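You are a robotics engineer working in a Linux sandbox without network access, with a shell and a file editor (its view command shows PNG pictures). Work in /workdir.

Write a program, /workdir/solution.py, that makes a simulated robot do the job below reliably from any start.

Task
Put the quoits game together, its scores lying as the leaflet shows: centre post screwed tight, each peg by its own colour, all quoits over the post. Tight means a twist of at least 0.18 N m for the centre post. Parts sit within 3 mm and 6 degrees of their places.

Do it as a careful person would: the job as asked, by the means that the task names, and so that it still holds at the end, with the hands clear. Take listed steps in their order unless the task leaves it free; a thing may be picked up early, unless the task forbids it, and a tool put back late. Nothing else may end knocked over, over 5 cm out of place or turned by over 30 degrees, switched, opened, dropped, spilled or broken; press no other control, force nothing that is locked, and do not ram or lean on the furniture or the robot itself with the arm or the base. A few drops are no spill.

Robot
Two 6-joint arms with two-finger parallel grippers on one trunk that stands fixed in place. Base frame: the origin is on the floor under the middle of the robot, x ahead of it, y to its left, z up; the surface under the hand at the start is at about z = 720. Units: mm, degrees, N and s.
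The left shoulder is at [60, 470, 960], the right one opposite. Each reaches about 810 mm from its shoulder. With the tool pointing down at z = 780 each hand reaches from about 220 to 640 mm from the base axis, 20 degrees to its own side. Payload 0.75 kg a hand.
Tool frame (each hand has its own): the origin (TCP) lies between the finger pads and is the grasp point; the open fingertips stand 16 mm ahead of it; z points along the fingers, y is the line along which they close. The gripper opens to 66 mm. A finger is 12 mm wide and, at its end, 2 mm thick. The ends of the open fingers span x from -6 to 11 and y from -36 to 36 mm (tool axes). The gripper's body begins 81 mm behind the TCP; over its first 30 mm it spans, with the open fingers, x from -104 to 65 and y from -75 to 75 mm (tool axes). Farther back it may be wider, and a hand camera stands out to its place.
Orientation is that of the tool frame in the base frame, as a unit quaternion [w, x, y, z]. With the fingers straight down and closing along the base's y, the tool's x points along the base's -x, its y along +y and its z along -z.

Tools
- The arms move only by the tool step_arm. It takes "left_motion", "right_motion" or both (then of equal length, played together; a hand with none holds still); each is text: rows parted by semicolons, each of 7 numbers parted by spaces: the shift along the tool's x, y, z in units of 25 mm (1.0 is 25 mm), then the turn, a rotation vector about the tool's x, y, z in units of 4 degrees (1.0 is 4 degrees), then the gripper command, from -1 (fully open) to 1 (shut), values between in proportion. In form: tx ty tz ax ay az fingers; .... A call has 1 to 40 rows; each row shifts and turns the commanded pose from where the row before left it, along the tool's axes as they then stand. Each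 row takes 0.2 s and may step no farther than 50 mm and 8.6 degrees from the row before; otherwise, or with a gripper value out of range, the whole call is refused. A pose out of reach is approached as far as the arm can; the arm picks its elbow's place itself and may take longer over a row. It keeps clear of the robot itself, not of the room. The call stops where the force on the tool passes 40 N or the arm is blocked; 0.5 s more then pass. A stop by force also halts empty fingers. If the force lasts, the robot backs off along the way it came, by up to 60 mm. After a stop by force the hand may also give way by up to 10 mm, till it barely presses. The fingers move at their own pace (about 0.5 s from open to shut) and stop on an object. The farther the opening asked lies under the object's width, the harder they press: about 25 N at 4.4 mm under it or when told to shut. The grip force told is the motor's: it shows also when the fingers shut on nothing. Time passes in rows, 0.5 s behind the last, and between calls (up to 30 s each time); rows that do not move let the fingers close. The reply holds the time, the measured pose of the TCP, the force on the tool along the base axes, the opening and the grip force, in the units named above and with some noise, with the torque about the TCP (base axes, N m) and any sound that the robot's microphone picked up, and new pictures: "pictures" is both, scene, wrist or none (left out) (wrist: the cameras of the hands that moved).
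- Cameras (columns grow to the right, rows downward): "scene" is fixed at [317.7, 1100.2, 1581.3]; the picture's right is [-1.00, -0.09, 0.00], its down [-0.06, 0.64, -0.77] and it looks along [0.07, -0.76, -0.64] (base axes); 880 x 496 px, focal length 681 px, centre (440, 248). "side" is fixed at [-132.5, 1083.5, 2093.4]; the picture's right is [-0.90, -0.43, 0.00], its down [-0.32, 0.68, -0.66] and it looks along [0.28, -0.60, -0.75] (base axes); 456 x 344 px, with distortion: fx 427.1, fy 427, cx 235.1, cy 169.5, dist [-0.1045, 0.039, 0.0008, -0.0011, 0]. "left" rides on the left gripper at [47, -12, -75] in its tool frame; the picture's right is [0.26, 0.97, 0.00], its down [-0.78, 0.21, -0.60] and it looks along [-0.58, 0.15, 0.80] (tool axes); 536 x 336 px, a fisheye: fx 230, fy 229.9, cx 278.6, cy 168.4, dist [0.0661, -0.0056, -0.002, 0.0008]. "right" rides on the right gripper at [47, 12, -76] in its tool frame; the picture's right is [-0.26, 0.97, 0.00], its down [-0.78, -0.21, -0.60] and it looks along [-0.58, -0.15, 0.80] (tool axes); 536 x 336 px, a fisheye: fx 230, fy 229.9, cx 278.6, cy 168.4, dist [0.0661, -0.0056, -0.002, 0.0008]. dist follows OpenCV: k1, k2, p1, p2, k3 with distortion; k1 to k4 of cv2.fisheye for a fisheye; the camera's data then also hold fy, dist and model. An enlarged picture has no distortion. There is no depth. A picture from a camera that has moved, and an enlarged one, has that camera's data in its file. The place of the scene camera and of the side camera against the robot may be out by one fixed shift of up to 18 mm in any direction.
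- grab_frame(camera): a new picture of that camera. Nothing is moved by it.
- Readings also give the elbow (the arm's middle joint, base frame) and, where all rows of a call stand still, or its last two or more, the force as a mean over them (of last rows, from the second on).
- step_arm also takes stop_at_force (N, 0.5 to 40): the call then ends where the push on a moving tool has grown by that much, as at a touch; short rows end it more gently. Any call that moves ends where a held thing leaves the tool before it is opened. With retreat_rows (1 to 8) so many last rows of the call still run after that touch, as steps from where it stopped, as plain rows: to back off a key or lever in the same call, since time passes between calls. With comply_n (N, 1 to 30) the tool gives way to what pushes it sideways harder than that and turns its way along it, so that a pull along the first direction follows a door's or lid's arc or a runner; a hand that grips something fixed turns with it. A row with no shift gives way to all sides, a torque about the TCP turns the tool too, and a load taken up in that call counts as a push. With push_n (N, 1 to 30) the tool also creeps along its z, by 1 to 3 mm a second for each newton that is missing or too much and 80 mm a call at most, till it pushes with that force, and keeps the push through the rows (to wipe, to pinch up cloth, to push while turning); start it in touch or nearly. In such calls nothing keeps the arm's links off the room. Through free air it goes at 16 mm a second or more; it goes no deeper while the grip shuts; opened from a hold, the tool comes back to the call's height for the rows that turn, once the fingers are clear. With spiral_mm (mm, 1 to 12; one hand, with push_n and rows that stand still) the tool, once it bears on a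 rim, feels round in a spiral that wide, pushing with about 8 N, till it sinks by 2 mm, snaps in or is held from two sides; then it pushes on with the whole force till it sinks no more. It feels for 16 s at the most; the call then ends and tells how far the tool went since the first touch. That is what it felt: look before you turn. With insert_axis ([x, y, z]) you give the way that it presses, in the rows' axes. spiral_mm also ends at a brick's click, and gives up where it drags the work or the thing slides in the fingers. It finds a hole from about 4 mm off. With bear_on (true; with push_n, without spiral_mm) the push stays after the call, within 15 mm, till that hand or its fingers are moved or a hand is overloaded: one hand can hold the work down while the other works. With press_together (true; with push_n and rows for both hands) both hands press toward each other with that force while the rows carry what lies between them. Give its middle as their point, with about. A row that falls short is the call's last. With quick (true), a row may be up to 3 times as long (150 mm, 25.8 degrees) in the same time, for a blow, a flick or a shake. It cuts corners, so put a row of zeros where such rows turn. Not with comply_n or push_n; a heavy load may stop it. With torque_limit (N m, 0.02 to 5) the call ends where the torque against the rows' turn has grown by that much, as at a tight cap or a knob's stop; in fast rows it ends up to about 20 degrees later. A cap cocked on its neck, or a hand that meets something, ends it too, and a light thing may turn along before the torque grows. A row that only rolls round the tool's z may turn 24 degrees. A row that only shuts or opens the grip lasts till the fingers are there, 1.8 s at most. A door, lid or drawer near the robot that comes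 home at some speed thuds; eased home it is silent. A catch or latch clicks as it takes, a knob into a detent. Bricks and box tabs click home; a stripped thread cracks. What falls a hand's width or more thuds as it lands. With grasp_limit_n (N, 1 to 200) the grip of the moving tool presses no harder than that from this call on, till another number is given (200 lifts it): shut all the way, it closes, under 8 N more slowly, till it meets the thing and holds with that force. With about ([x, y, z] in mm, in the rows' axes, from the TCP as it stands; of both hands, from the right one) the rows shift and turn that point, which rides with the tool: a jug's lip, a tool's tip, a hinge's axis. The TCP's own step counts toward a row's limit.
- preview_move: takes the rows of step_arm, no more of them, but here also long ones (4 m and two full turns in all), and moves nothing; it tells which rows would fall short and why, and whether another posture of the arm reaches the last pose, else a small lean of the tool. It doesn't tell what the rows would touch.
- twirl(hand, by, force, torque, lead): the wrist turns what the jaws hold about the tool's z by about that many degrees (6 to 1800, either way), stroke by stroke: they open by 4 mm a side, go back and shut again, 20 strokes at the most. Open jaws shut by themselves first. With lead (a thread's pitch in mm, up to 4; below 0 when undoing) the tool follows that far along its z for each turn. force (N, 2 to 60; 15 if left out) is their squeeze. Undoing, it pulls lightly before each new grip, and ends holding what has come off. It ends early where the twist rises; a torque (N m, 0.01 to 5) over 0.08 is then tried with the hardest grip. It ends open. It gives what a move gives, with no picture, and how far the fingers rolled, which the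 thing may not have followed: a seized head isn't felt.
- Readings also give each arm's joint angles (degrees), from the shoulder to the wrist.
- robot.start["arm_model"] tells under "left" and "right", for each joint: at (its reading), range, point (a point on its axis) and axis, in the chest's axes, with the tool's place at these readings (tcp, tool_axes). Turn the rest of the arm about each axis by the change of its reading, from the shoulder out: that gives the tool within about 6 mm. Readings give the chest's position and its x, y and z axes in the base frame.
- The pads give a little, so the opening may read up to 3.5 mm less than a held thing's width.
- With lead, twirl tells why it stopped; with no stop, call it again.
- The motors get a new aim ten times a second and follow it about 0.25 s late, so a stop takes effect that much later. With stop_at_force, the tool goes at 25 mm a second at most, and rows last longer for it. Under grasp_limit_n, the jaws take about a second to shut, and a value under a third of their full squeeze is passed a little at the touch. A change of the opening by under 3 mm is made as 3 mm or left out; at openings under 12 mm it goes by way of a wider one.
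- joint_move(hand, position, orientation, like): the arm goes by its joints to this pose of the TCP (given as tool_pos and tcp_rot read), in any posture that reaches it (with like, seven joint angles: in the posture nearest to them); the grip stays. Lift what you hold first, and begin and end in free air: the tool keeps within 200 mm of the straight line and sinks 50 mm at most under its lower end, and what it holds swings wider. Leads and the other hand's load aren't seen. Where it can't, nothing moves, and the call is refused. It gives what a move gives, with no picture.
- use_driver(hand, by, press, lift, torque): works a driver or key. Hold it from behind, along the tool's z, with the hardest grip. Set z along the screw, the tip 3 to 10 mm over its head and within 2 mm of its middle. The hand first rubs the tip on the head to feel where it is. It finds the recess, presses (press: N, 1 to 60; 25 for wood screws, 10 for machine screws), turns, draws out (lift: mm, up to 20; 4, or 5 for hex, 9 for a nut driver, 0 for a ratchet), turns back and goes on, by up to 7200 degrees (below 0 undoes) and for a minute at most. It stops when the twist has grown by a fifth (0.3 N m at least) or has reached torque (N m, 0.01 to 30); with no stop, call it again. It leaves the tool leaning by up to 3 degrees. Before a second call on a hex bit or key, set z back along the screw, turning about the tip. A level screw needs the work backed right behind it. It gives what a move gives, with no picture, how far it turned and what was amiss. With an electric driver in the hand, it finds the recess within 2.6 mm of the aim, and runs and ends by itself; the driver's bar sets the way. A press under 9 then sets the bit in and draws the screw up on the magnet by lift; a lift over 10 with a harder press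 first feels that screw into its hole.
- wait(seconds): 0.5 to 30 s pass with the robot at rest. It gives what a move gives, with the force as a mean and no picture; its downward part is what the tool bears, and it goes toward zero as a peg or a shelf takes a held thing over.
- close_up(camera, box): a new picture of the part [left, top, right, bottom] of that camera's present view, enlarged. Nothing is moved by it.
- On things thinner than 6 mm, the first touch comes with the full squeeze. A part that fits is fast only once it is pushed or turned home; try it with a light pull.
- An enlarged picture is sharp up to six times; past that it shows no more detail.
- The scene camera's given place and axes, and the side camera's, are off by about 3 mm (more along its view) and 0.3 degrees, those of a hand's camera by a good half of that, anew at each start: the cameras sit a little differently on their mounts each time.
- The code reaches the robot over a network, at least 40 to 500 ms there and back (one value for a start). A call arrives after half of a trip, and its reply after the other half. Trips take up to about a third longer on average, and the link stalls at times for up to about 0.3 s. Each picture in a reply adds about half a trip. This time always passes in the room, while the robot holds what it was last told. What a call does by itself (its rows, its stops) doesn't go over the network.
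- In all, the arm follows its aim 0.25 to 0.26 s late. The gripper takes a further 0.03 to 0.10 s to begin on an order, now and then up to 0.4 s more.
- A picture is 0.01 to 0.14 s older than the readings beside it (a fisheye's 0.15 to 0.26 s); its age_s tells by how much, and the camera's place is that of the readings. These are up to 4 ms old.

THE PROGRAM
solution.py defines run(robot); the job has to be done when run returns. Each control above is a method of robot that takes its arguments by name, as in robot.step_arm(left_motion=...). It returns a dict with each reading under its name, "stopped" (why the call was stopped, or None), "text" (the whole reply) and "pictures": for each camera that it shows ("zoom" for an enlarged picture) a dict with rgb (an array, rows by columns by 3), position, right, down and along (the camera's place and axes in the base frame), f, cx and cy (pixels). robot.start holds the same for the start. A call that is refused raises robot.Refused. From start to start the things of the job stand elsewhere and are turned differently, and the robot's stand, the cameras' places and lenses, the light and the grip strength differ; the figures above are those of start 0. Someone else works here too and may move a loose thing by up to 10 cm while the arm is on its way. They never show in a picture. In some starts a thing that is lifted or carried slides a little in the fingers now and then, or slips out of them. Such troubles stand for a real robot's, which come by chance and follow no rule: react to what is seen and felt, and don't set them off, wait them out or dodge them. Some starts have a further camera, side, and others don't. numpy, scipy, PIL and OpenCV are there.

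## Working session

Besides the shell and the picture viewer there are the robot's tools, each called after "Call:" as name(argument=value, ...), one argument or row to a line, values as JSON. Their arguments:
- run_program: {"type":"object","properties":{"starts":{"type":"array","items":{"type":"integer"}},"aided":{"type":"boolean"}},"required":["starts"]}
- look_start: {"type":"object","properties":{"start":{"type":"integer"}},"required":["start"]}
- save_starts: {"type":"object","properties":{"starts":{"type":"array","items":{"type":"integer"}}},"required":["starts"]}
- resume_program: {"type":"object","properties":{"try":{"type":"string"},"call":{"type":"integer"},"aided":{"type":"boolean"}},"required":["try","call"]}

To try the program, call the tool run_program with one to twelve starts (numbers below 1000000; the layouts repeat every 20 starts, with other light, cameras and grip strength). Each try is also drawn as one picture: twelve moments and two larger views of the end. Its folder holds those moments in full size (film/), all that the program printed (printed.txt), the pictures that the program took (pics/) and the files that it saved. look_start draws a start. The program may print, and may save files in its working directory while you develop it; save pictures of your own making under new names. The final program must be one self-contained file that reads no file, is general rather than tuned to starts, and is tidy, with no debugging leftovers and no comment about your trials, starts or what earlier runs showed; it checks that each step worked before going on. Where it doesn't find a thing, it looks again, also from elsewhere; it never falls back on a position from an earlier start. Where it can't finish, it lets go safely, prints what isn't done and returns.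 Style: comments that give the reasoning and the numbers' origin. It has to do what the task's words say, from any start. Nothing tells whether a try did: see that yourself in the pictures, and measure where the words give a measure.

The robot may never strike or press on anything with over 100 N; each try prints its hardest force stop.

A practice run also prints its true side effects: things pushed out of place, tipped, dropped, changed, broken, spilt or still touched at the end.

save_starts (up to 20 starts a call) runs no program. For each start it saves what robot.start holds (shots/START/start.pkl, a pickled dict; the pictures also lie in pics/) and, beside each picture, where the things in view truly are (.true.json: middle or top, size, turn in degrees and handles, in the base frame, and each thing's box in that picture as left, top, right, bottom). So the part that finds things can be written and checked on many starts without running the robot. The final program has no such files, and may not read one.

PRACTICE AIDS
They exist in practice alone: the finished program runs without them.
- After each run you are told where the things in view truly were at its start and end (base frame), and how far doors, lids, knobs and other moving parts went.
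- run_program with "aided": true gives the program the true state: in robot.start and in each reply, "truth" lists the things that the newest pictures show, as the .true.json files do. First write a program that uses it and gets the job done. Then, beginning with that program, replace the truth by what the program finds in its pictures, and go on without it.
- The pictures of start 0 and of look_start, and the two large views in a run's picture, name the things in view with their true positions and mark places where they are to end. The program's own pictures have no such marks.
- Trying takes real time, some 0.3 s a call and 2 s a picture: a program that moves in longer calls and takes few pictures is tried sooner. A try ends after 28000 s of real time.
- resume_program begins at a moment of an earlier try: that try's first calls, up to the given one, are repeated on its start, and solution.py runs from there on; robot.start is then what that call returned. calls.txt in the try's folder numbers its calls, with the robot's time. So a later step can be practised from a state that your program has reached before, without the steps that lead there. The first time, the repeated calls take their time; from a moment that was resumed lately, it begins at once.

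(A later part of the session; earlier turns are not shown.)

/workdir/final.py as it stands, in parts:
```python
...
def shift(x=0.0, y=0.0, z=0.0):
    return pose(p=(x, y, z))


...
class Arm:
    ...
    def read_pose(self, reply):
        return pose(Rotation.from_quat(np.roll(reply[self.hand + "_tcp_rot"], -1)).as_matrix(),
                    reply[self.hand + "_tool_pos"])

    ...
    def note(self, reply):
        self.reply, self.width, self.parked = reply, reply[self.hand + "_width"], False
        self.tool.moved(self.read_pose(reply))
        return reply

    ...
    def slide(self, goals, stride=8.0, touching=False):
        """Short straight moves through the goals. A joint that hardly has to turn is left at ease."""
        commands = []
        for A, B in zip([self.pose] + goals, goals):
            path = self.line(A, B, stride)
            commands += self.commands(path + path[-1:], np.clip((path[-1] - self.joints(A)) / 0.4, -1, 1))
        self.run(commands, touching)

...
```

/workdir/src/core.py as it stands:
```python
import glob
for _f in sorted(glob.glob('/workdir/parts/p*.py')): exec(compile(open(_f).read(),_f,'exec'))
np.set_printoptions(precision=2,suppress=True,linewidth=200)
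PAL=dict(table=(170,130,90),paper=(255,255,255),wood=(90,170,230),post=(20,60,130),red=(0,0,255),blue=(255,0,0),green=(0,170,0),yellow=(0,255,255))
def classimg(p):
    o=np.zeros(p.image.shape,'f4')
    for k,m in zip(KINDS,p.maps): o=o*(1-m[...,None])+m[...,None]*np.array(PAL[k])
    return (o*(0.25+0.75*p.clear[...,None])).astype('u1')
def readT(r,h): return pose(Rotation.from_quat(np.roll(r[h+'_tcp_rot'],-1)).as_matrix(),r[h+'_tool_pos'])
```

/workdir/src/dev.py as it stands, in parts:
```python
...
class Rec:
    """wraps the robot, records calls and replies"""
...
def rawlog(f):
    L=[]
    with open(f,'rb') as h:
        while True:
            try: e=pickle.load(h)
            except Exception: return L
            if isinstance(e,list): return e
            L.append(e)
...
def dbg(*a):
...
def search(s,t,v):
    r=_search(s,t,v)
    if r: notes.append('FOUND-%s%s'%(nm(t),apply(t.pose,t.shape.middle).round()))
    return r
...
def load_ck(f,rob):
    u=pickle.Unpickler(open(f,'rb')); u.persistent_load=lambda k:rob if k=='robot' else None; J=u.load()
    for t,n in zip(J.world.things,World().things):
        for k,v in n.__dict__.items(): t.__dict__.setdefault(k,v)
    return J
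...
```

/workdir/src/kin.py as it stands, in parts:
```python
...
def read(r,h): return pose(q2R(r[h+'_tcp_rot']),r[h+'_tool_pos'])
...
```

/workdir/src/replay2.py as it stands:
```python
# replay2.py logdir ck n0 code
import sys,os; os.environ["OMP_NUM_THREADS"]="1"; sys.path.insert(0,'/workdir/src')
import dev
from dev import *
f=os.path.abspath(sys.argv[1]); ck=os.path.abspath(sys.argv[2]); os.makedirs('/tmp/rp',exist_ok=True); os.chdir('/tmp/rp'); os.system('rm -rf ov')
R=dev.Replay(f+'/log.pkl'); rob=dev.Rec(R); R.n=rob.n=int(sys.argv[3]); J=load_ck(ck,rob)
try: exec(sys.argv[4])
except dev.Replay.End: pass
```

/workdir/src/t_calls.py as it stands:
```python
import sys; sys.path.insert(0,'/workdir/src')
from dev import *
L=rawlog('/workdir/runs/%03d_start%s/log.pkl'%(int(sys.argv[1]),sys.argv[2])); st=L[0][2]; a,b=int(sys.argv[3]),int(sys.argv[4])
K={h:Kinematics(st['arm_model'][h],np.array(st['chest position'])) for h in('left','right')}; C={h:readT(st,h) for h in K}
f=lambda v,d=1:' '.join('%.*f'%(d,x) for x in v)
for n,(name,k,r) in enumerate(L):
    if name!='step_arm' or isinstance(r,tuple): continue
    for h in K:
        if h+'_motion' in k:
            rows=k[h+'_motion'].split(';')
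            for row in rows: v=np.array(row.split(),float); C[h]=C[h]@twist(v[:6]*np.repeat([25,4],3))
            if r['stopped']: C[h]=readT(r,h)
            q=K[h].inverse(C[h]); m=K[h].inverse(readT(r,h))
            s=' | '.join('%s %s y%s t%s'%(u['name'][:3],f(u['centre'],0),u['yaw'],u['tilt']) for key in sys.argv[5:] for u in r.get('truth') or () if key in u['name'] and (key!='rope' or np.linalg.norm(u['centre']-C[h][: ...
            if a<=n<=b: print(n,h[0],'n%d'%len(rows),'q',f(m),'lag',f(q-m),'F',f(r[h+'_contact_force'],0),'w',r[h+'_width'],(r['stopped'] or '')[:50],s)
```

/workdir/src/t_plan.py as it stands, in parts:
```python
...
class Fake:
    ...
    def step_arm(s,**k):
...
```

Call:
run_program(
  starts=[44,47,49,50,51,52,54,55,58,65,68,79],
  aided=true,
)

```text
start 44: the program ran to its end; ended at 1365 s after 663 calls; force stops 0; side effects: none; picture: runs/040_start44/film.png
truly, at the start (base frame, mm): lower cross bar middle [347.0, 73.0, 739.0], turned -169.0 degrees; upper cross bar middle [354.0, -65.0, 732.0], turned 8.0 degrees; red quoit peg middle [350.0, 436.0, 772.0], turned -83.0 degrees; blue quoit peg middle [338.0, 539.0, 772.0], turned -83.0 degrees; green quoit peg middle [356.0, 384.0, 772.0], turned -83.0 degrees; yellow quoit peg middle [344.0, 487.0, 772.0], turned -83.0 degrees; rope quoit middle [225.0, -282.0, 727.0], turned -31.0 degrees; rope quoit middle [352.0, -216.0, 727.0], turned -42.0 degrees; rope quoit middle [651.0, -110.0, 727.0], turned -34.0 degrees; centre post middle [267.0, 270.0, 733.0], turned -44.0 degrees; leaflet middle [626.0, 228.0, 853.0], turned -84.0 degrees
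truly, at the end (base frame, mm): lower cross bar middle [344.0, 115.0, 739.0], turned 130.0 degrees; upper cross bar middle [344.0, 115.0, 732.0], turned -139.0 degrees; red quoit peg middle [419.0, 24.0, 770.0], turned -150.0 degrees; blue quoit peg middle [269.0, 206.0, 770.0], turned -122.0 degrees; green quoit peg middle [254.0, 39.0, 770.0], turned 141.0 degrees; yellow quoit peg middle [434.0, 191.0, 770.0], turned -26.0 degrees; rope quoit middle [344.0, 115.0, 751.0], turned -139.0 degrees; rope quoit middle [343.0, 114.0, 765.0], turned 73.0 degrees; rope quoit middle [344.0, 115.0, 779.0], turned 18.0 degrees; centre post middle [344.0, 115.0, 795.0], turned 82.0 degrees
upper bar: the lower bar is not where it was
The post took a twist of about 0.18 N m.
The game is put together.

start 47: the program ran to its end; ended at 1168 s after 585 calls; force stops 0; side effects: none; picture: runs/040_start47/film.png
truly, at the start (base frame, mm): lower cross bar middle [322.0, 168.0, 739.0], turned -7.0 degrees; upper cross bar middle [372.0, -4.0, 732.0], turned 47.0 degrees; red quoit peg middle [436.0, 339.0, 772.0], turned -87.0 degrees; blue quoit peg middle [430.0, 443.0, 772.0], turned -87.0 degrees; green quoit peg middle [438.0, 287.0, 772.0], turned -87.0 degrees; yellow quoit peg middle [433.0, 391.0, 772.0], turned -87.0 degrees; rope quoit middle [254.0, -284.0, 727.0], turned 118.0 degrees; rope quoit middle [410.0, -262.0, 727.0], turned -109.0 degrees; rope quoit middle [697.0, -221.0, 727.0], turned 17.0 degrees; centre post middle [220.0, 328.0, 733.0], turned 85.0 degrees; leaflet middle [655.0, 144.0, 853.0], turned -89.0 degrees
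truly, at the end (base frame, mm): lower cross bar middle [345.0, 86.0, 739.0], turned -134.0 degrees; upper cross bar middle [345.0, 86.0, 732.0], turned -44.0 degrees; red quoit peg middle [427.0, 171.0, 770.0], turned 34.0 degrees; blue quoit peg middle [263.0, 2.0, 770.0], turned 45.0 degrees; green quoit peg middle [430.0, 4.0, 770.0], turned 125.0 degrees; yellow quoit peg middle [261.0, 168.0, 770.0], turned -42.0 degrees; rope quoit middle [346.0, 87.0, 751.0], turned 14.0 degrees; rope quoit middle [344.0, 88.0, 765.0], turned -4.0 degrees; rope quoit middle [347.0, 86.0, 779.0], turned 79.0 degrees; centre post middle [345.0, 86.0, 795.0], turned 171.0 degrees
The post took a twist of about 0.33 N m.
The game is put together.

start 49: the program ran to its end; ended at 1329 s after 649 calls; force stops 1, the hardest at 40 N; side effects: none; picture: runs/040_start49/film.png
truly, at the start (base frame, mm): lower cross bar middle [426.0, -50.0, 739.0], turned -57.0 degrees; upper cross bar middle [602.0, -104.0, 732.0], turned -89.0 degrees; red quoit peg middle [587.0, 251.0, 772.0], turned -96.0 degrees; blue quoit peg middle [597.0, 354.0, 772.0], turned -96.0 degrees; green quoit peg middle [582.0, 199.0, 772.0], turned -96.0 degrees; yellow quoit peg middle [592.0, 302.0, 772.0], turned -96.0 degrees; rope quoit middle [360.0, -385.0, 727.0], turned 141.0 degrees; rope quoit middle [379.0, -243.0, 727.0], turned -81.0 degrees; rope quoit middle [570.0, -350.0, 727.0], turned 105.0 degrees; centre post middle [454.0, 154.0, 733.0], turned -36.0 degrees
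truly, at the end (base frame, mm): lower cross bar middle [410.0, 322.0, 739.0], turned -135.0 degrees; upper cross bar middle [410.0, 323.0, 732.0], turned -45.0 degrees; red quoit peg middle [493.0, 406.0, 770.0], turned 67.0 degrees; blue quoit peg middle [327.0, 239.0, 770.0], turned 36.0 degrees; green quoit peg middle [494.0, 240.0, 770.0], turned -4.0 degrees; yellow quoit peg middle [327.0, 406.0, 770.0], turned -128.0 degrees; rope quoit middle [410.0, 321.0, 751.0], turned 82.0 degrees; rope quoit middle [409.0, 319.0, 765.0], turned 78.0 degrees; rope quoit middle [411.0, 321.0, 779.0], turned -90.0 degrees; centre post middle [410.0, 322.0, 795.0], turned -109.0 degrees
quoit 1: the quoit 1 is not where it was
The post took a twist of about 0.36 N m.
The game is put together.

start 50: the program ran to its end; ended at 1223 s after 559 calls; force stops 0; side effects: none; picture: runs/040_start50/film.png
truly, at the start (base frame, mm): lower cross bar middle [337.0, 77.0, 739.0], turned 88.0 degrees; upper cross bar middle [554.0, -8.0, 732.0], turned -105.0 degrees; red quoit peg middle [537.0, 264.0, 772.0], turned -92.0 degrees; blue quoit peg middle [541.0, 368.0, 772.0], turned -92.0 degrees; green quoit peg middle [535.0, 212.0, 772.0], turned -92.0 degrees; yellow quoit peg middle [539.0, 316.0, 772.0], turned -92.0 degrees; rope quoit middle [377.0, -179.0, 727.0], turned -176.0 degrees; rope quoit middle [361.0, -329.0, 727.0], turned -59.0 degrees; rope quoit middle [523.0, -261.0, 727.0], turned 87.0 degrees; centre post middle [437.0, 181.0, 733.0], turned 144.0 degrees
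truly, at the end (base frame, mm): lower cross bar middle [333.0, 102.0, 739.0], turned 142.0 degrees; upper cross bar middle [333.0, 102.0, 732.0], turned -128.0 degrees; red quoit peg middle [426.0, 29.0, 770.0], turned 35.0 degrees; blue quoit peg middle [240.0, 175.0, 770.0], turned 20.0 degrees; green quoit peg middle [260.0, 9.0, 770.0], turned -38.0 degrees; yellow quoit peg middle [406.0, 195.0, 770.0], turned 155.0 degrees; rope quoit middle [332.0, 105.0, 765.0], turned -77.0 degrees; rope quoit middle [332.0, 104.0, 751.0], turned -111.0 degrees; rope quoit middle [333.0, 102.0, 779.0], turned -176.0 degrees; centre post middle [333.0, 102.0, 795.0], turned 121.0 degrees
upper bar: the upper bar is not where it was
upper bar: the fingers missed the upper bar
upper bar: the upper bar has shifted in the fingers
centre post: the lower bar is not where it was
The post took a twist of about 0.40 N m.
The game is put together.

start 51: the program ran to its end; ended at 1077 s after 552 calls; force stops 0; side effects: none; picture: runs/040_start51/film.png
truly, at the start (base frame, mm): lower cross bar middle [436.0, -31.0, 739.0], turned -93.0 degrees; upper cross bar middle [320.0, 60.0, 732.0], turned 106.0 degrees; red quoit peg middle [559.0, 231.0, 772.0], turned -97.0 degrees; blue quoit peg middle [572.0, 334.0, 772.0], turned -97.0 degrees; green quoit peg middle [553.0, 179.0, 772.0], turned -97.0 degrees; yellow quoit peg middle [565.0, 283.0, 772.0], turned -97.0 degrees; rope quoit middle [298.0, -301.0, 727.0], turned -98.0 degrees; rope quoit middle [441.0, -379.0, 727.0], turned -49.0 degrees; rope quoit middle [552.0, -96.0, 727.0], turned -15.0 degrees; centre post middle [352.0, 264.0, 733.0], turned -53.0 degrees
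truly, at the end (base frame, mm): lower cross bar middle [366.0, 98.0, 739.0], turned 43.0 degrees; upper cross bar middle [367.0, 98.0, 732.0], turned 133.0 degrees; red quoit peg middle [279.0, 19.0, 770.0], turned -160.0 degrees; blue quoit peg middle [453.0, 178.0, 770.0], turned -129.0 degrees; green quoit peg middle [286.0, 185.0, 770.0], turned 157.0 degrees; yellow quoit peg middle [447.0, 12.0, 770.0], turned -173.0 degrees; rope quoit middle [364.0, 97.0, 751.0], turned 35.0 degrees; rope quoit middle [364.0, 96.0, 765.0], turned 84.0 degrees; rope quoit middle [366.0, 99.0, 779.0], turned -17.0 degrees; centre post middle [366.0, 98.0, 795.0], turned -65.0 degrees
The post took a twist of about 0.21 N m.
The game is put together.

start 52: the program ran to its end; ended at 1116 s after 542 calls; force stops 1, the hardest at 75 N; side effects: none; picture: runs/040_start52/film.png
truly, at the start (base frame, mm): lower cross bar middle [447.0, 28.0, 739.0], turned -84.0 degrees; upper cross bar middle [507.0, -174.0, 732.0], turned 5.0 degrees; red quoit peg middle [490.0, 323.0, 772.0], turned -85.0 degrees; blue quoit peg middle [482.0, 427.0, 772.0], turned -85.0 degrees; green quoit peg middle [494.0, 272.0, 772.0], turned -85.0 degrees; yellow quoit peg middle [486.0, 375.0, 772.0], turned -85.0 degrees; rope quoit middle [355.0, -401.0, 727.0], turned 86.0 degrees; rope quoit middle [506.0, -289.0, 727.0], turned -72.0 degrees; rope quoit middle [699.0, -355.0, 727.0], turned -119.0 degrees; centre post middle [340.0, 274.0, 733.0], turned 94.0 degrees; leaflet middle [753.0, 94.0, 853.0], turned -88.0 degrees
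truly, at the end (base frame, mm): lower cross bar middle [337.0, 93.0, 739.0], turned -48.0 degrees; upper cross bar middle [337.0, 93.0, 732.0], turned 42.0 degrees; red quoit peg middle [258.0, 181.0, 770.0], turned 17.0 degrees; blue quoit peg middle [416.0, 5.0, 770.0], turned -122.0 degrees; green quoit peg middle [424.0, 173.0, 770.0], turned -15.0 degrees; yellow quoit peg middle [250.0, 14.0, 770.0], turned -58.0 degrees; rope quoit middle [337.0, 93.0, 751.0], turned -112.0 degrees; rope quoit middle [337.0, 93.0, 765.0], turned 29.0 degrees; rope quoit middle [338.0, 94.0, 779.0], turned -64.0 degrees; centre post middle [337.0, 93.0, 795.0], turned -93.0 degrees
quoit 3: the quoit 3 is not where it was
The post took a twist of about 0.29 N m.
The game is put together.

start 54: the program ran to its end; ended at 1182 s after 522 calls; force stops 2, the hardest at 43 N; side effects: none; picture: runs/040_start54/film.png
truly, at the start (base frame, mm): lower cross bar middle [310.0, 72.0, 739.0], turned -132.0 degrees; upper cross bar middle [400.0, -109.0, 732.0], turned -177.0 degrees; red quoit peg middle [431.0, 327.0, 772.0], turned -90.0 degrees; blue quoit peg middle [432.0, 431.0, 772.0], turned -90.0 degrees; green quoit peg middle [431.0, 275.0, 772.0], turned -90.0 degrees; yellow quoit peg middle [432.0, 379.0, 772.0], turned -90.0 degrees; rope quoit middle [230.0, -339.0, 727.0], turned -148.0 degrees; rope quoit middle [360.0, -223.0, 727.0], turned 179.0 degrees; rope quoit middle [493.0, -222.0, 727.0], turned 160.0 degrees; centre post middle [273.0, 370.0, 733.0], turned 109.0 degrees; leaflet middle [597.0, 183.0, 853.0], turned -93.0 degrees
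truly, at the end (base frame, mm): lower cross bar middle [326.0, 89.0, 739.0], turned -46.0 degrees; upper cross bar middle [326.0, 89.0, 732.0], turned 44.0 degrees; red quoit peg middle [244.0, 174.0, 770.0], turned 30.0 degrees; blue quoit peg middle [407.0, 3.0, 770.0], turned 29.0 degrees; green quoit peg middle [411.0, 171.0, 770.0], turned -16.0 degrees; yellow quoit peg middle [240.0, 7.0, 770.0], turned -60.0 degrees; rope quoit middle [327.0, 89.0, 751.0], turned 91.0 degrees; rope quoit middle [326.0, 90.0, 765.0], turned 117.0 degrees; rope quoit middle [327.0, 88.0, 779.0], turned -111.0 degrees; centre post middle [326.0, 89.0, 795.0], turned 59.0 degrees
quoit 2: the right arm stopped: stopped in row 1 (right hand): the force on the tool passed its limit at 40 N (the readings are from after the stop); the commanded pose is now the measured one
The post took a twist of about 0.31 N m.
The game is put together.

start 55: the program ran to its end; ended at 1233 s after 635 calls; force stops 0; side effects: none; picture: runs/040_start55/film.png
truly, at the start (base frame, mm): lower cross bar middle [546.0, -23.0, 739.0], turned 88.0 degrees; upper cross bar middle [459.0, -223.0, 732.0], turned -177.0 degrees; red quoit peg middle [510.0, 234.0, 772.0], turned -89.0 degrees; blue quoit peg middle [508.0, 338.0, 772.0], turned -89.0 degrees; green quoit peg middle [511.0, 182.0, 772.0], turned -89.0 degrees; yellow quoit peg middle [509.0, 286.0, 772.0], turned -89.0 degrees; rope quoit middle [325.0, -463.0, 727.0], turned 33.0 degrees; rope quoit middle [336.0, -326.0, 727.0], turned -77.0 degrees; rope quoit middle [488.0, -370.0, 727.0], turned 106.0 degrees; centre post middle [379.0, 98.0, 733.0], turned -138.0 degrees
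truly, at the end (base frame, mm): lower cross bar middle [382.0, 63.0, 739.0], turned -1.0 degrees; upper cross bar middle [382.0, 63.0, 732.0], turned 90.0 degrees; red quoit peg middle [265.0, 66.0, 770.0], turned -140.0 degrees; blue quoit peg middle [500.0, 61.0, 770.0], turned -34.0 degrees; green quoit peg middle [383.0, 181.0, 770.0], turned -14.0 degrees; yellow quoit peg middle [382.0, -55.0, 770.0], turned -102.0 degrees; rope quoit middle [383.0, 63.0, 751.0], turned -28.0 degrees; rope quoit middle [382.0, 63.0, 765.0], turned 56.0 degrees; rope quoit middle [381.0, 64.0, 779.0], turned -136.0 degrees; centre post middle [382.0, 63.0, 795.0], turned 96.0 degrees
upper bar: the lower bar is not where it was
upper bar: the right arm stopped: stopped in row 5 (right hand): the held thing left the tool; the commanded pose is now the measured one
The post took a twist of about 0.22 N m.
The game is put together.

start 58: the program ran to its end; ended at 1248 s after 528 calls; force stops 0; side effects: none; picture: runs/040_start58/film.png
truly, at the start (base frame, mm): lower cross bar middle [449.0, 293.0, 739.0], turned -81.0 degrees; upper cross bar middle [575.0, -49.0, 732.0], turned 90.0 degrees; red quoit peg middle [539.0, 342.0, 772.0], turned -90.0 degrees; blue quoit peg middle [539.0, 446.0, 772.0], turned -90.0 degrees; green quoit peg middle [539.0, 290.0, 772.0], turned -90.0 degrees; yellow quoit peg middle [539.0, 394.0, 772.0], turned -90.0 degrees; rope quoit middle [391.0, -344.0, 727.0], turned 36.0 degrees; rope quoit middle [393.0, -40.0, 727.0], turned 94.0 degrees; rope quoit middle [658.0, -282.0, 727.0], turned -71.0 degrees; centre post middle [342.0, 284.0, 733.0], turned -57.0 degrees; leaflet middle [742.0, 112.0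, 853.0], turned -92.0 degrees
truly, at the end (base frame, mm): lower cross bar middle [365.0, 107.0, 739.0], turned -47.0 degrees; upper cross bar middle [365.0, 107.0, 732.0], turned 44.0 degrees; red quoit peg middle [285.0, 193.0, 770.0], turned -137.0 degrees; blue quoit peg middle [446.0, 21.0, 770.0], turned -33.0 degrees; green quoit peg middle [450.0, 190.0, 770.0], turned -179.0 degrees; yellow quoit peg middle [281.0, 25.0, 770.0], turned 132.0 degrees; rope quoit middle [367.0, 107.0, 751.0], turned 168.0 degrees; rope quoit middle [367.0, 106.0, 765.0], turned 1.0 degrees; rope quoit middle [365.0, 106.0, 779.0], turned -43.0 degrees; centre post middle [365.0, 107.0, 795.0], turned 75.0 degrees
The post took a twist of about 0.39 N m.
The game is put together.

start 65: the program ran to its end; ended at 1302 s after 641 calls; force stops 0; side effects: none; picture: runs/040_start65/film.png
truly, at the start (base frame, mm): lower cross bar middle [436.0, 135.0, 739.0], turned 2.0 degrees; upper cross bar middle [241.0, -92.0, 732.0], turned -90.0 degrees; red quoit peg middle [487.0, 319.0, 772.0], turned -88.0 degrees; blue quoit peg middle [484.0, 423.0, 772.0], turned -88.0 degrees; green quoit peg middle [489.0, 267.0, 772.0], turned -88.0 degrees; yellow quoit peg middle [485.0, 371.0, 772.0], turned -88.0 degrees; rope quoit middle [397.0, -21.0, 727.0], turned 23.0 degrees; rope quoit middle [473.0, -163.0, 727.0], turned -86.0 degrees; rope quoit middle [579.0, -313.0, 727.0], turned 165.0 degrees; centre post middle [344.0, 348.0, 733.0], turned -171.0 degrees; leaflet middle [756.0, 21.0, 853.0], turned -79.0 degrees
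truly, at the end (base frame, mm): lower cross bar middle [397.0, 171.0, 739.0], turned 0.0 degrees; upper cross bar middle [398.0, 172.0, 732.0], turned 90.0 degrees; red quoit peg middle [280.0, 172.0, 770.0], turned 41.0 degrees; blue quoit peg middle [515.0, 171.0, 770.0], turned 71.0 degrees; green quoit peg middle [398.0, 290.0, 770.0], turned 2.0 degrees; yellow quoit peg middle [397.0, 54.0, 770.0], turned 150.0 degrees; rope quoit middle [396.0, 171.0, 751.0], turned 96.0 degrees; rope quoit middle [398.0, 172.0, 765.0], turned -41.0 degrees; rope quoit middle [397.0, 171.0, 779.0], turned -91.0 degrees; centre post middle [397.0, 171.0, 795.0], turned 82.0 degrees
The post took a twist of about 0.28 N m.
The game is put together.

start 68: the program ran to its end; ended at 1671 s after 715 calls; force stops 0; side effects: none; picture: runs/040_start68/film.png
truly, at the start (base frame, mm): lower cross bar middle [453.0, 261.0, 739.0], turned -88.0 degrees; upper cross bar middle [492.0, -28.0, 732.0], turned -9.0 degrees; red quoit peg middle [539.0, 345.0, 772.0], turned -96.0 degrees; blue quoit peg middle [549.0, 448.0, 772.0], turned -96.0 degrees; green quoit peg middle [534.0, 293.0, 772.0], turned -96.0 degrees; yellow quoit peg middle [544.0, 397.0, 772.0], turned -96.0 degrees; rope quoit middle [282.0, -295.0, 727.0], turned -99.0 degrees; rope quoit middle [378.0, -173.0, 727.0], turned -43.0 degrees; rope quoit middle [542.0, -243.0, 727.0], turned -48.0 degrees; centre post middle [338.0, 220.0, 733.0], turned -85.0 degrees
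truly, at the end (base frame, mm): lower cross bar middle [367.0, 96.0, 739.0], turned -48.0 degrees; upper cross bar middle [367.0, 96.0, 732.0], turned 43.0 degrees; red quoit peg middle [287.0, 183.0, 770.0], turned -145.0 degrees; blue quoit peg middle [446.0, 9.0, 770.0], turned -22.0 degrees; green quoit peg middle [454.0, 176.0, 770.0], turned 158.0 degrees; yellow quoit peg middle [280.0, 17.0, 770.0], turned 127.0 degrees; rope quoit middle [366.0, 95.0, 751.0], turned 168.0 degrees; rope quoit middle [368.0, 97.0, 765.0], turned 43.0 degrees; rope quoit middle [366.0, 96.0, 779.0], turned 39.0 degrees; centre post middle [367.0, 96.0, 795.0], turned -98.0 degrees
upper bar: the bars don't go together
The post took a twist of about 0.42 N m.
The game is put together.

start 79: the program ran to its end; ended at 1208 s after 584 calls; force stops 0; side effects: none; picture: runs/040_start79/film.png
truly, at the start (base frame, mm): lower cross bar middle [334.0, 7.0, 739.0], turned 80.0 degrees; upper cross bar middle [566.0, -75.0, 732.0], turned 128.0 degrees; red quoit peg middle [534.0, 199.0, 772.0], turned -92.0 degrees; blue quoit peg middle [537.0, 303.0, 772.0], turned -92.0 degrees; green quoit peg middle [532.0, 147.0, 772.0], turned -92.0 degrees; yellow quoit peg middle [535.0, 251.0, 772.0], turned -92.0 degrees; rope quoit middle [307.0, -387.0, 727.0], turned 36.0 degrees; rope quoit middle [492.0, -312.0, 727.0], turned -134.0 degrees; rope quoit middle [687.0, -326.0, 727.0], turned 97.0 degrees; centre post middle [313.0, 253.0, 733.0], turned -51.0 degrees
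truly, at the end (base frame, mm): lower cross bar middle [351.0, 86.0, 739.0], turned 133.0 degrees; upper cross bar middle [351.0, 86.0, 732.0], turned -137.0 degrees; red quoit peg middle [431.0, 0.0, 770.0], turned 41.0 degrees; blue quoit peg middle [271.0, 173.0, 770.0], turned 25.0 degrees; green quoit peg middle [264.0, 6.0, 770.0], turned 148.0 degrees; yellow quoit peg middle [437.0, 166.0, 770.0], turned 178.0 degrees; rope quoit middle [352.0, 88.0, 751.0], turned -162.0 degrees; rope quoit middle [352.0, 88.0, 765.0], turned -164.0 degrees; rope quoit middle [350.0, 88.0, 779.0], turned 140.0 degrees; centre post middle [351.0, 86.0, 795.0], turned 48.0 degrees; ant moat middle [456.0, 858.0, 731.0], turned -92.0 degrees
The post took a twist of about 0.36 N m.
The game is put together.
```

```bash
cd /workdir; cat src/t_stops.py | head -20; python3 src/t_stops.py 40 | cut -c1-250; for s in 44 51 55; do python3 src/t_tw.py 40 $s; done
```

```text
import sys,glob; sys.path.insert(0,'/workdir/src')
from dev import *
for d in sorted(glob.glob('/workdir/runs/%03d_start*'%int(sys.argv[1]))):
    for n,(name,k,r) in enumerate(rawlog(d+'/log.pkl')):
        if isinstance(r,tuple): print(d[-7:],n,'REFUSED',r[1][:90])
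        elif r.get('stopped') or 'thud' in r.get('text',''): print(d[-7:],n,(r.get('stopped') or '')[8:75],'THUD'*('thud' in r.get('text','')))
start49 528 in row 1 (left hand): the force on the tool passed its limit at 40  
start52 457 in row 1 (right hand): the force on the tool passed its limit at 75 
start54 456 in row 1 (right hand): the force on the tool passed its limit at 43 
start54 457 in row 1 (right hand): the force on the tool passed its limit at 40 
start55 56 in row 5 (right hand): the held thing left the tool; the commanded  
44 l call 216 grip 21 w 24.8 drag 0.12: 3/7 4/4 18/2 10/2 10/2 4/2 5/2 5/2 14/2 14/1 10/1 12/1 10/1 4/1 3/1 10/1 13/1 13/1 12/1 8/1 4/1 12/1 18/1 12/1 11/0 17/0 13/0 10/0 7/0 4/0 3/0 17/0 13/0 5/0 10/0 17/0 13/0 7/0 4/0 5/0 15/-1 12/-1 11/-1 7/0(-2) 14/0(-2) 15/0(-2) 14/0(-2) 10/0(-2) 5/0(-2) 10/0(-2) 14/0(-2) 13/0(-2)
51 l call 215 grip 22 w 24.5 drag 0.14: 4/10 8/6 18/3 21/1 18/1 14/1 8/1 14/1 15/1 18/1 16/0 5/0 15/0 16/0 18/0 20/0 12/0 1/0
55 l call 280 grip 20 w 24.7 drag 0.14: 7/3 12/2 20/1 15/0 12/0 7/0 7/0 15/0 20/0 20/0 6/0 4/0 12/0 22/0 16/0 15/0 10/0 8/-1 18/-1 20/-1 20/0
```

```bash
cd /workdir && for a in "52 454 459" "54 453 460" "49 525 529"; do set -- $a; echo == $1; python3 src/t_calls.py 40 $1 $2 $3 rope | sed 's/q .*lag/lag/; s/stopped in row 1.*force o/STOP/' | cut -c1-150; grep -B6 "look $(($2+2))" runs/040_start$1/dbg.txt | grep -e TAKE ; grep -A3 "look $(($2+2))" runs/040_start$1/dbg.txt | cut -c1-100; done; cat > /tmp/q.py <<'E'
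import sys,glob; sys.path.insert(0,'/workdir/src')
import re
for d in sorted(glob.glob('/workdir/runs/0[34][0-9]_start*')):
    L=open(d+'/dbg.txt').read().split('\n')
    for i,l in enumerate(L):
        if l.startswith('TAKE'): tk=l
        if l.startswith('closed') and 'force' in l: print(d[-11:],re.sub(' +',' ',tk)[:75],re.sub(' +',' ',L[i-1]),l[:12],re.search(r'at \d+ N',l).group())
E
python3 /tmp/q.py; python3 - <<'E'
import sys; sys.path.insert(0,'/workdir/src')
from dev import *
L=rawlog('/workdir/runs/040_start52/log.pkl'); print(L[457][1]); print(L[457][2]['text'])
E
```

```text
== 52
455 r n7 lag -0.1 0.4 -0.3 -0.7 0.2 0.5 F -3 -2 4 w 32.8  rop 355 -401 727 y86 t0
457 r n4 lag 0.0 0.0 0.0 0.0 0.0 0.0 F -2 -0 3 w 41.0 STOPn the to rop 357 -399 727 y86 t0
458 r n7 lag 0.2 -0.6 0.1 -0.2 0.3 -0.0 F 2 2 -3 w 41.4  rop 355 -401 772 y86 t1
  look 456r q1:65/0.88
  err [ 0.41 -0.18 -0.16] [ 0.22 -0.08 -0.14]
closed 41.0 0.2 stopped in row 1 (right hand): the force on the tool passed its limit at 75 N (the r
  look 459r q1:69/0.93
== 54
454 r n7 lag -0.3 0.6 0.3 -0.9 -0.2 0.5 F -1 -1 4 w 33.0  rop 230 -339 727 y-148 t0
456 r n4 lag 0.0 0.0 0.0 0.0 0.0 0.0 F -1 0 4 w 40.5 STOPn the to rop 231 -337 727 y-148 t0
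457 r n7 lag 0.0 0.0 0.0 0.0 0.0 0.0 F 1 0 5 w 41.5 STOPn the to rop 231 -337 727 y-148 t0
458 r n4 lag -0.0 0.0 -0.0 -0.0 -0.0 -0.0 F -0 -1 6 w 41.8  rop 231 -337 727 y-148 t0
459 r n30 lag 0.1 -0.2 -1.1 0.5 0.1 0.4 F -4 -11 -2 w 41.8  rop 329 77 910 y90 t2
  look 455r q2:66/0.94
  err [-1.12 -1.04 -1.  ] [-0.39  0.54 -0.15]
closed 40.5 0.0 stopped in row 1 (right hand): the force on the tool passed its limit at 43 N (the r
SETBACK the right arm stopped: stopped in row 1 (right hand): the force on the tool passed its limit
== 49
526 l n7 lag 0.1 -0.8 1.6 0.1 -1.0 -0.5 F -5 7 3 w 33.0  rop 354 31 727 y52 t0
528 l n4 lag 0.0 0.0 0.0 0.0 0.0 0.0 F -3 3 1 w 39.3 STOPn the too rop 354 31 727 y52 t0
529 l n7 lag 0.2 -0.9 -0.1 -0.2 0.3 0.2 F 3 -5 -3 w 39.3  rop 351 35 771 y51 t0
  look 527l q2:68/0.93
  err [-0.29 -0.33  0.6 ] [-0.03  0.19  0.13]
closed 39.3 0.0 stopped in row 1 (left hand): the force on the tool passed its limit at 40 N (the re
  look 530l q2:70/1.00
032_start24 TAKE quoit 2 right 2.15 [ -0.48 0.48 11.26 60.94 147.13 -11.85] [ 52.04 35.  err [-1.72 -0.79 -1.72] [-0.14 0.15 -0.17] closed 43.2  at 40 N
032_start34 TAKE quoit 1 right 0.64 [ -0.55 0.55 10.77 -161.3 66.81 16.95] [ 33.53 34.2  err [ 0.29 -0.04 0.29] [ 0.03 -0.07 0.05] closed 40.5  at 40 N
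{'right_motion': '0.000000 0.000000 0.000000 -0.000000 -0.000000 -0.000000 -0.696970; 0.000000 0.000000 0.000000 0.000000 0.000000 0.000000 -0.696970; 0.000000 0.000000 0.000000 0.000000 0.000000 0.000000 -0.696970; 0.000000 0.000000 0.000000 0.000000 0.000000 0.000000 -0.696970'}
clock: 924.9
left_tool_pos: [286.8, 532.6, 990.6]
left_tcp_rot: [0.002, -0.006, 1.0, -0.015]
left_contact_force: [-1.1, -0.8, -0.5]
left_mean force: [-0.12, -0.8, -3.36]
left_ft_torque: [0.04, -0.03, 0.05]
left_width: 65.9
left_grip_force: 0.0
left_joint angles: [-16.8, -21.6, 0.0, 125.2, 1.7, 76.8, -16.6]
left_elbow: [7.0, 454.0, 1261.0]
right_tool_pos: [355.8, -399.6, 740.9]
right_tcp_rot: [0.135, 0.707, 0.681, -0.131]
right_contact_force: [-1.8, -0.3, 3.2]
right_mean force: [-3.13, -1.65, 7.63]
right_ft_torque: [0.17, -0.14, 0.05]
right_width: 41.0
right_grip_force: 0.2
right_joint angles: [26.0, 28.5, 0.0, 125.0, -30.6, 40.5, 144.0]
right_elbow: [236.0, -384.0, 1194.9]
right joints allow a turn about the tool's z of: [30.0, -320.0]
chest position: [-0.1, 0.1, 959.9]
chest axes: [[1.0, 0.0, 0.0], [0.0, 1.0, -0.0001], [0.0, 0.0001, 1.0]]
stops so far: 1, the hardest at 75 N
stopped in row 1 (right hand): the force on the tool passed its limit at 75 N (the readings are from after the stop); the commanded pose is now the measured oneTraceback (most recent call last):
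  File "/tmp/q.py", line 4, in <module>
    L=open(d+'/dbg.txt').read().split('\n')
      ~~~~^^^^^^^^^^^^^^
FileNotFoundError: [Errno 2] No such file or directory: '/workdir/runs/033_start24/dbg.txt'
```

```bash
cd /workdir && ls runs/040_start52/ | grep ck_ | tr '\n' ' '; cat src/mkck.py; grep -n "STEP quoit\|TAKE quoit" runs/040_start52/dbg.txt | cut -c1-150
```

```text
ck_018.pkl ck_070.pkl ck_221.pkl ck_276.pkl ck_331.pkl ck_385.pkl ck_446.pkl ck_470.pkl ck_494.pkl ck_499.pkl # mkck.py rundir call... : replays with the present code and saves the state after those calls
import sys,os; sys.path.insert(0,'/workdir'); sys.path.insert(0,'/workdir/src')
import dev
from dev import *
f=os.path.abspath(sys.argv[1]); calls=[int(a) for a in sys.argv[2:]]; os.makedirs('/tmp/rp',exist_ok=True); os.chdir('/tmp/rp')
dev.SHOTS=False
class R(Replay):
    def __getattr__(s,name):
        g=Replay.__getattr__(s,name)
        def h(**k):
            return g(**k)
        return h
rob=Rec(Replay(f+'/log.pkl')); J=Job(rob)
_l=Arm.look
def look(s,data=None):
    v=_l(s,data)
    if rob.n in calls: save_ck(J,f+'/ck_%03d.pkl'%rob.n); print('saved',rob.n)
    if rob.n>=max(calls): sys.exit()
    return v
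Arm.look=look
J.survey(); J.attempt(J.place_lower_bar); J.attempt(J.join_bars); J.attempt(J.screw_post)
for c in COLOURS: J.attempt(J.plant_peg,c)
528:STEP quoit 1 call 446 clock 899.8
529:TAKE quoit 1 right 2.15 [ -0.     0.68  11.26 115.23 115.23 -22.4 ] [ 26.01  28.92 125.4  -31.53  40.11 142.9 ]
552:STEP quoit 2 call 470 clock 953.7
553:TAKE quoit 2 right 2.15 [ -0.48   0.48  11.26  60.94 147.13 -11.85] [ 30.79  42.8   93.12 -32.07  43.11  99.31]
577:STEP quoit 3 call 494 clock 1009.9
578:TAKE quoit 3 right 2.15 [ -0.66  -0.18  11.26 -20.64 156.79   4.01] [ 9.35 64.19 47.92  2.99 46.12 -7.29]
582:STEP quoit 3 call 499 clock 1022.2
592:TAKE quoit 3 right 2.15 [ -0.68  -0.    11.26   0.   158.    -0.  ] [ 4.8  59.31 58.12 -2.71 40.65  6.52]
```

```bash
cd /workdir && python3 src/replay2.py runs/040_start52 runs/040_start52/ck_446.pkl 446 "
def c(s,*a):
    save_ck(J,'/workdir/runs/040_start52/ck_%d.pkl'%rob.n); print(rob.n); raise dev.Replay.End()
Hands.close_on=c
J.attempt(J.ring_post,J.world.quoits[0])"
cat > solution.py <<'E'
import os; os.environ["OMP_NUM_THREADS"]=os.environ["OPENBLAS_NUM_THREADS"]="1"
import sys,re; sys.path.insert(0,"/workdir/src")
from dev import *
cv2.setNumThreads(1)
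def run(robot):
    rob=Rec(robot); J=load_ck('/workdir/runs/040_start52/ck_456.pkl',rob); arm=J.arms[1]; arm.command=arm.command
    def fingers(ws):
        r=arm.note(rob.step_arm(right_motion='; '.join('0 0 0 0 0 0 %f'%(1-w/33) for w in ws))); arm.opening=ws[-1]
        if r['stopped']: arm.command=arm.read_pose(r)
        return '%.1f/%.0f%s'%(arm.width,r['right_mean force'][2],'!'+re.search(r'at (\d+) N',r['stopped']).group(1) if r['stopped'] and 'limit' in r['stopped'] else '')
    T0=arm.pose; rng=np.random.default_rng(0)
    dbg('EXP stairs',*[fingers([w]*3) for w in (36,39,42,45,48,51,56,61,66)])
    ramp=[36,39,42,45,48,51,54,54]
    for name,ws in (('sudden',[56]*4),('ramp',ramp))*2:
        o=[]
        for i in range(30):
            fingers([33]*3); d=shift(*rng.uniform(-2,2,2),rng.uniform(-1,1))
            arm.slide([shift(z=8)@d@T0,d@T0],4,touching=True); o.append(fingers(ws))
        dbg('EXP',name,*o)
    dbg('END',rob.n,rob.clock)
E
```

```text
456
```

Call:
resume_program(
  try="040_start52",
  call=456,
  aided=true,
)

```text
start 52: the program ran to its end; ended at 3010 s after 369 calls; force stops 12, the hardest at 40 N; side effects: qt ring0 is still touched; picture: runs/041_start52/film.png
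truly, at the start (base frame, mm): lower cross bar middle [447.0, 28.0, 739.0], turned -84.0 degrees; upper cross bar middle [507.0, -174.0, 732.0], turned 5.0 degrees; red quoit peg middle [490.0, 323.0, 772.0], turned -85.0 degrees; blue quoit peg middle [482.0, 427.0, 772.0], turned -85.0 degrees; green quoit peg middle [494.0, 272.0, 772.0], turned -85.0 degrees; yellow quoit peg middle [486.0, 375.0, 772.0], turned -85.0 degrees; rope quoit middle [355.0, -401.0, 727.0], turned 86.0 degrees; rope quoit middle [506.0, -289.0, 727.0], turned -72.0 degrees; rope quoit middle [699.0, -355.0, 727.0], turned -119.0 degrees; centre post middle [340.0, 274.0, 733.0], turned 94.0 degrees; leaflet middle [753.0, 94.0, 853.0], turned -88.0 degrees
truly, at the end (base frame, mm): lower cross bar middle [337.0, 93.0, 739.0], turned -48.0 degrees; upper cross bar middle [337.0, 93.0, 732.0], turned 42.0 degrees; red quoit peg middle [258.0, 181.0, 770.0], turned 17.0 degrees; blue quoit peg middle [416.0, 5.0, 770.0], turned -122.0 degrees; green quoit peg middle [424.0, 173.0, 770.0], turned -15.0 degrees; yellow quoit peg middle [250.0, 14.0, 770.0], turned -58.0 degrees; rope quoit middle [354.0, -398.0, 727.0], turned 86.0 degrees; rope quoit middle [506.0, -289.0, 727.0], turned -72.0 degrees; rope quoit middle [699.0, -355.0, 727.0], turned -119.0 degrees; centre post middle [337.0, 93.0, 795.0], turned -93.0 degrees
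```

```bash
cd /workdir && d=$(ls -d runs/*_start52 | tail -1); echo $d; grep EXP $d/dbg.txt
```

```text
runs/041_start52
EXP stairs 35.6/2 37.1/3 37.1/4 37.4/7 37.4/8 37.4/8 37.8/10 38.2/11 38.2/9
EXP sudden 38.5/6 40.3/8 38.2/8 40.3/12 41.4/4!40 39.6/6 40.3/2 41.4/8 41.0/6 40.3/6 40.3/2 40.3/9!40 42.1/2 40.3/10 41.0/8 40.0/5 40.0/7 41.4/10!40 41.8/5 40.0/7 40.3/1 40.7/6 39.2/6 40.0/7 40.0/1 40.7/7 40.0/9 40.7/10 40.7/9 39.6/8
EXP ramp 39.6/5 39.2/6 39.6/6 40.7/12 40.3/5 40.0/8 40.0/10 40.3/12 40.7/9 40.3/9 40.3/10 40.3/11 40.3/14 39.6/1!40 40.3/5 41.4/7 40.3/4 39.6/7 39.2/5 41.0/5 40.7/4 41.0/9 40.7/3!40 41.4/5 41.0/8 41.8/5 39.6/5 40.0/10 41.0/2 39.2/6
EXP sudden 40.3/2 39.6/1 40.3/6 41.0/8 41.4/5 40.3/5 40.3/2!40 44.6/15 41.0/8 42.1/10 40.3/12 40.3/10 41.4/2 40.0/1 41.0/5!40 40.7/8!40 40.7/5!40 41.0/6 40.3/1 40.7/5 41.8/10 39.6/5 40.0/3 40.7/3 39.6/1 40.7/1 40.3/6!40 39.6/6 40.3/5!40 41.0/7!40
EXP ramp 40.3/5 41.4/6 40.7/3 40.7/7 41.0/5 40.3/3 40.3/6 40.3/8 40.3/4 40.7/8 40.0/4 40.3/8 40.7/6 40.3/6 40.3/11 40.7/5 40.3/9 40.0/6 40.3/14 40.3/12 40.3/12 40.0/5 40.3/5 40.3/7 40.0/4 40.3/8 40.0/6 40.0/9 40.3/6 40.7/6
```

```bash
cd /workdir && python3 src/t_stops.py 41 | cut -c1-40 | tr '\n' ' '; python3 - <<'E'
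s=open('/workdir/solution.py').read()
i=s.index("    def fingers"); 
s=s[:i]+'''    def fingers(ws,**k):
        r=arm.note(rob.step_arm(right_motion='; '.join('0 0 0 0 0 0 %f'%(1-w/33) for w in ws),**k)); arm.opening=ws[-1]
        if r['stopped']: arm.command=arm.read_pose(r)
        return '%.0f/%.0f%s'%(arm.width,r['right_mean force'][2],'!'+re.search(r'at (\\d+) N',r['stopped']).group(1) if r['stopped'] and 'limit' in r['stopped'] else '')
    T0=arm.pose; rng=np.random.default_rng(0)
    def stairs():
        for w in range(36,57,3):
            o=fingers([w]*2)
            if arm.width<w-1.5 or '!' in o: break
        return o
    dbg('EXP first',stairs())
    ramp=[36,39,42,45,48,51,54,54]
    for name,f,n in (('stairs',stairs,60),('lim6 sudden',lambda:fingers([56]*5,grasp_limit_n=6),30),('lim6 ramp',lambda:fingers(ramp,grasp_limit_n=6),30)):
        o=[]
        for i in range(n):
            fingers([33]*3); d=shift(*rng.uniform(-2,2,2),rng.uniform(-1,1))
            arm.slide([shift(z=8)@d@T0,d@T0],4,touching=True); o.append(f())
        dbg('EXP',name,*o)
    dbg('END',rob.n,rob.clock)
'''
open('/workdir/solution.py','w').write(s)
E
```

```text
start52 24 in row 1 (right hand): the fo start52 45 in row 1 (right hand): the fo start52 63 in row 1 (right hand): the fo start52 141 in row 4 (right hand): the f start52 168 in row 3 (right hand): the f start52 210 in row 1 (right hand): the f start52 234 in row 1 (right hand): the f start52 237 in row 1 (right hand): the f start52 240 in row 1 (right hand): the f start52 270 in row 1 (right hand): the f start52 276 in row 1 (right hand): the f start52 279 in row 1 (right hand): the f 
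```

Call:
resume_program(
  try="040_start52",
  call=456,
  aided=true,
)

```text
start 52: the program ran to its end; ended at 2476 s after 483 calls; force stops 7, the hardest at 44 N; side effects: qt ring0 is still touched; picture: runs/042_start52/film.png
truly, at the start (base frame, mm): lower cross bar middle [447.0, 28.0, 739.0], turned -84.0 degrees; upper cross bar middle [507.0, -174.0, 732.0], turned 5.0 degrees; red quoit peg middle [490.0, 323.0, 772.0], turned -85.0 degrees; blue quoit peg middle [482.0, 427.0, 772.0], turned -85.0 degrees; green quoit peg middle [494.0, 272.0, 772.0], turned -85.0 degrees; yellow quoit peg middle [486.0, 375.0, 772.0], turned -85.0 degrees; rope quoit middle [355.0, -401.0, 727.0], turned 86.0 degrees; rope quoit middle [506.0, -289.0, 727.0], turned -72.0 degrees; rope quoit middle [699.0, -355.0, 727.0], turned -119.0 degrees; centre post middle [340.0, 274.0, 733.0], turned 94.0 degrees; leaflet middle [753.0, 94.0, 853.0], turned -88.0 degrees
truly, at the end (base frame, mm): lower cross bar middle [337.0, 93.0, 739.0], turned -48.0 degrees; upper cross bar middle [337.0, 93.0, 732.0], turned 42.0 degrees; red quoit peg middle [258.0, 181.0, 770.0], turned 17.0 degrees; blue quoit peg middle [416.0, 5.0, 770.0], turned -122.0 degrees; green quoit peg middle [424.0, 173.0, 770.0], turned -15.0 degrees; yellow quoit peg middle [250.0, 14.0, 770.0], turned -58.0 degrees; rope quoit middle [355.0, -398.0, 727.0], turned 80.0 degrees; rope quoit middle [506.0, -289.0, 727.0], turned -72.0 degrees; rope quoit middle [699.0, -355.0, 727.0], turned -119.0 degrees; centre post middle [337.0, 93.0, 795.0], turned -93.0 degrees
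```

```bash
cd /workdir && d=$(ls -d runs/*_start52 | tail -1); echo $d; grep EXP $d/dbg.txt
```

```text
runs/042_start52
EXP first 37/3
EXP stairs 38/4 39/6 37/5 40/2 39/2 39/3 38/6 41/5 39/3 39/7 38/2 38/6 40/3 38/1 39/5 41/2 40/2 38/1 41/8 40/6 40/8 40/4 39/3 41/5 41/11 40/3 41/7 37/0 40/2 40/8 38/10 42/6 40/1 40/13 40/15 40/8 40/0 40/1 40/8 39/2 40/7 41/3 34/14 40/1 40/3 40/3 37/11 41/3 40/11 34/3 34/3 37/12 40/12 40/0 39/9 40/12 41/2 40/2 41/5 40/2
EXP lim6 sudden 40/3 41/1 39/10 40/12 40/9 40/11 40/14!44 40/6 41/6 40/4!40 40/3!40 40/5 41/5 40/2 41/8 40/9 41/9 41/3!40 40/3 42/5!40 41/5 40/6 40/7 40/11 40/7!40 40/2 40/7!40 40/7 41/3 40/7
EXP lim6 ramp 41/4 41/6 41/4 40/4 41/4 41/7 40/6 40/7 40/11 41/8 40/4 40/6 40/3 40/3 40/9 40/5 40/8 40/12 40/2 40/9 40/8 40/8 40/5 40/10 40/8 40/8 39/8 40/9 40/6 40/15
```

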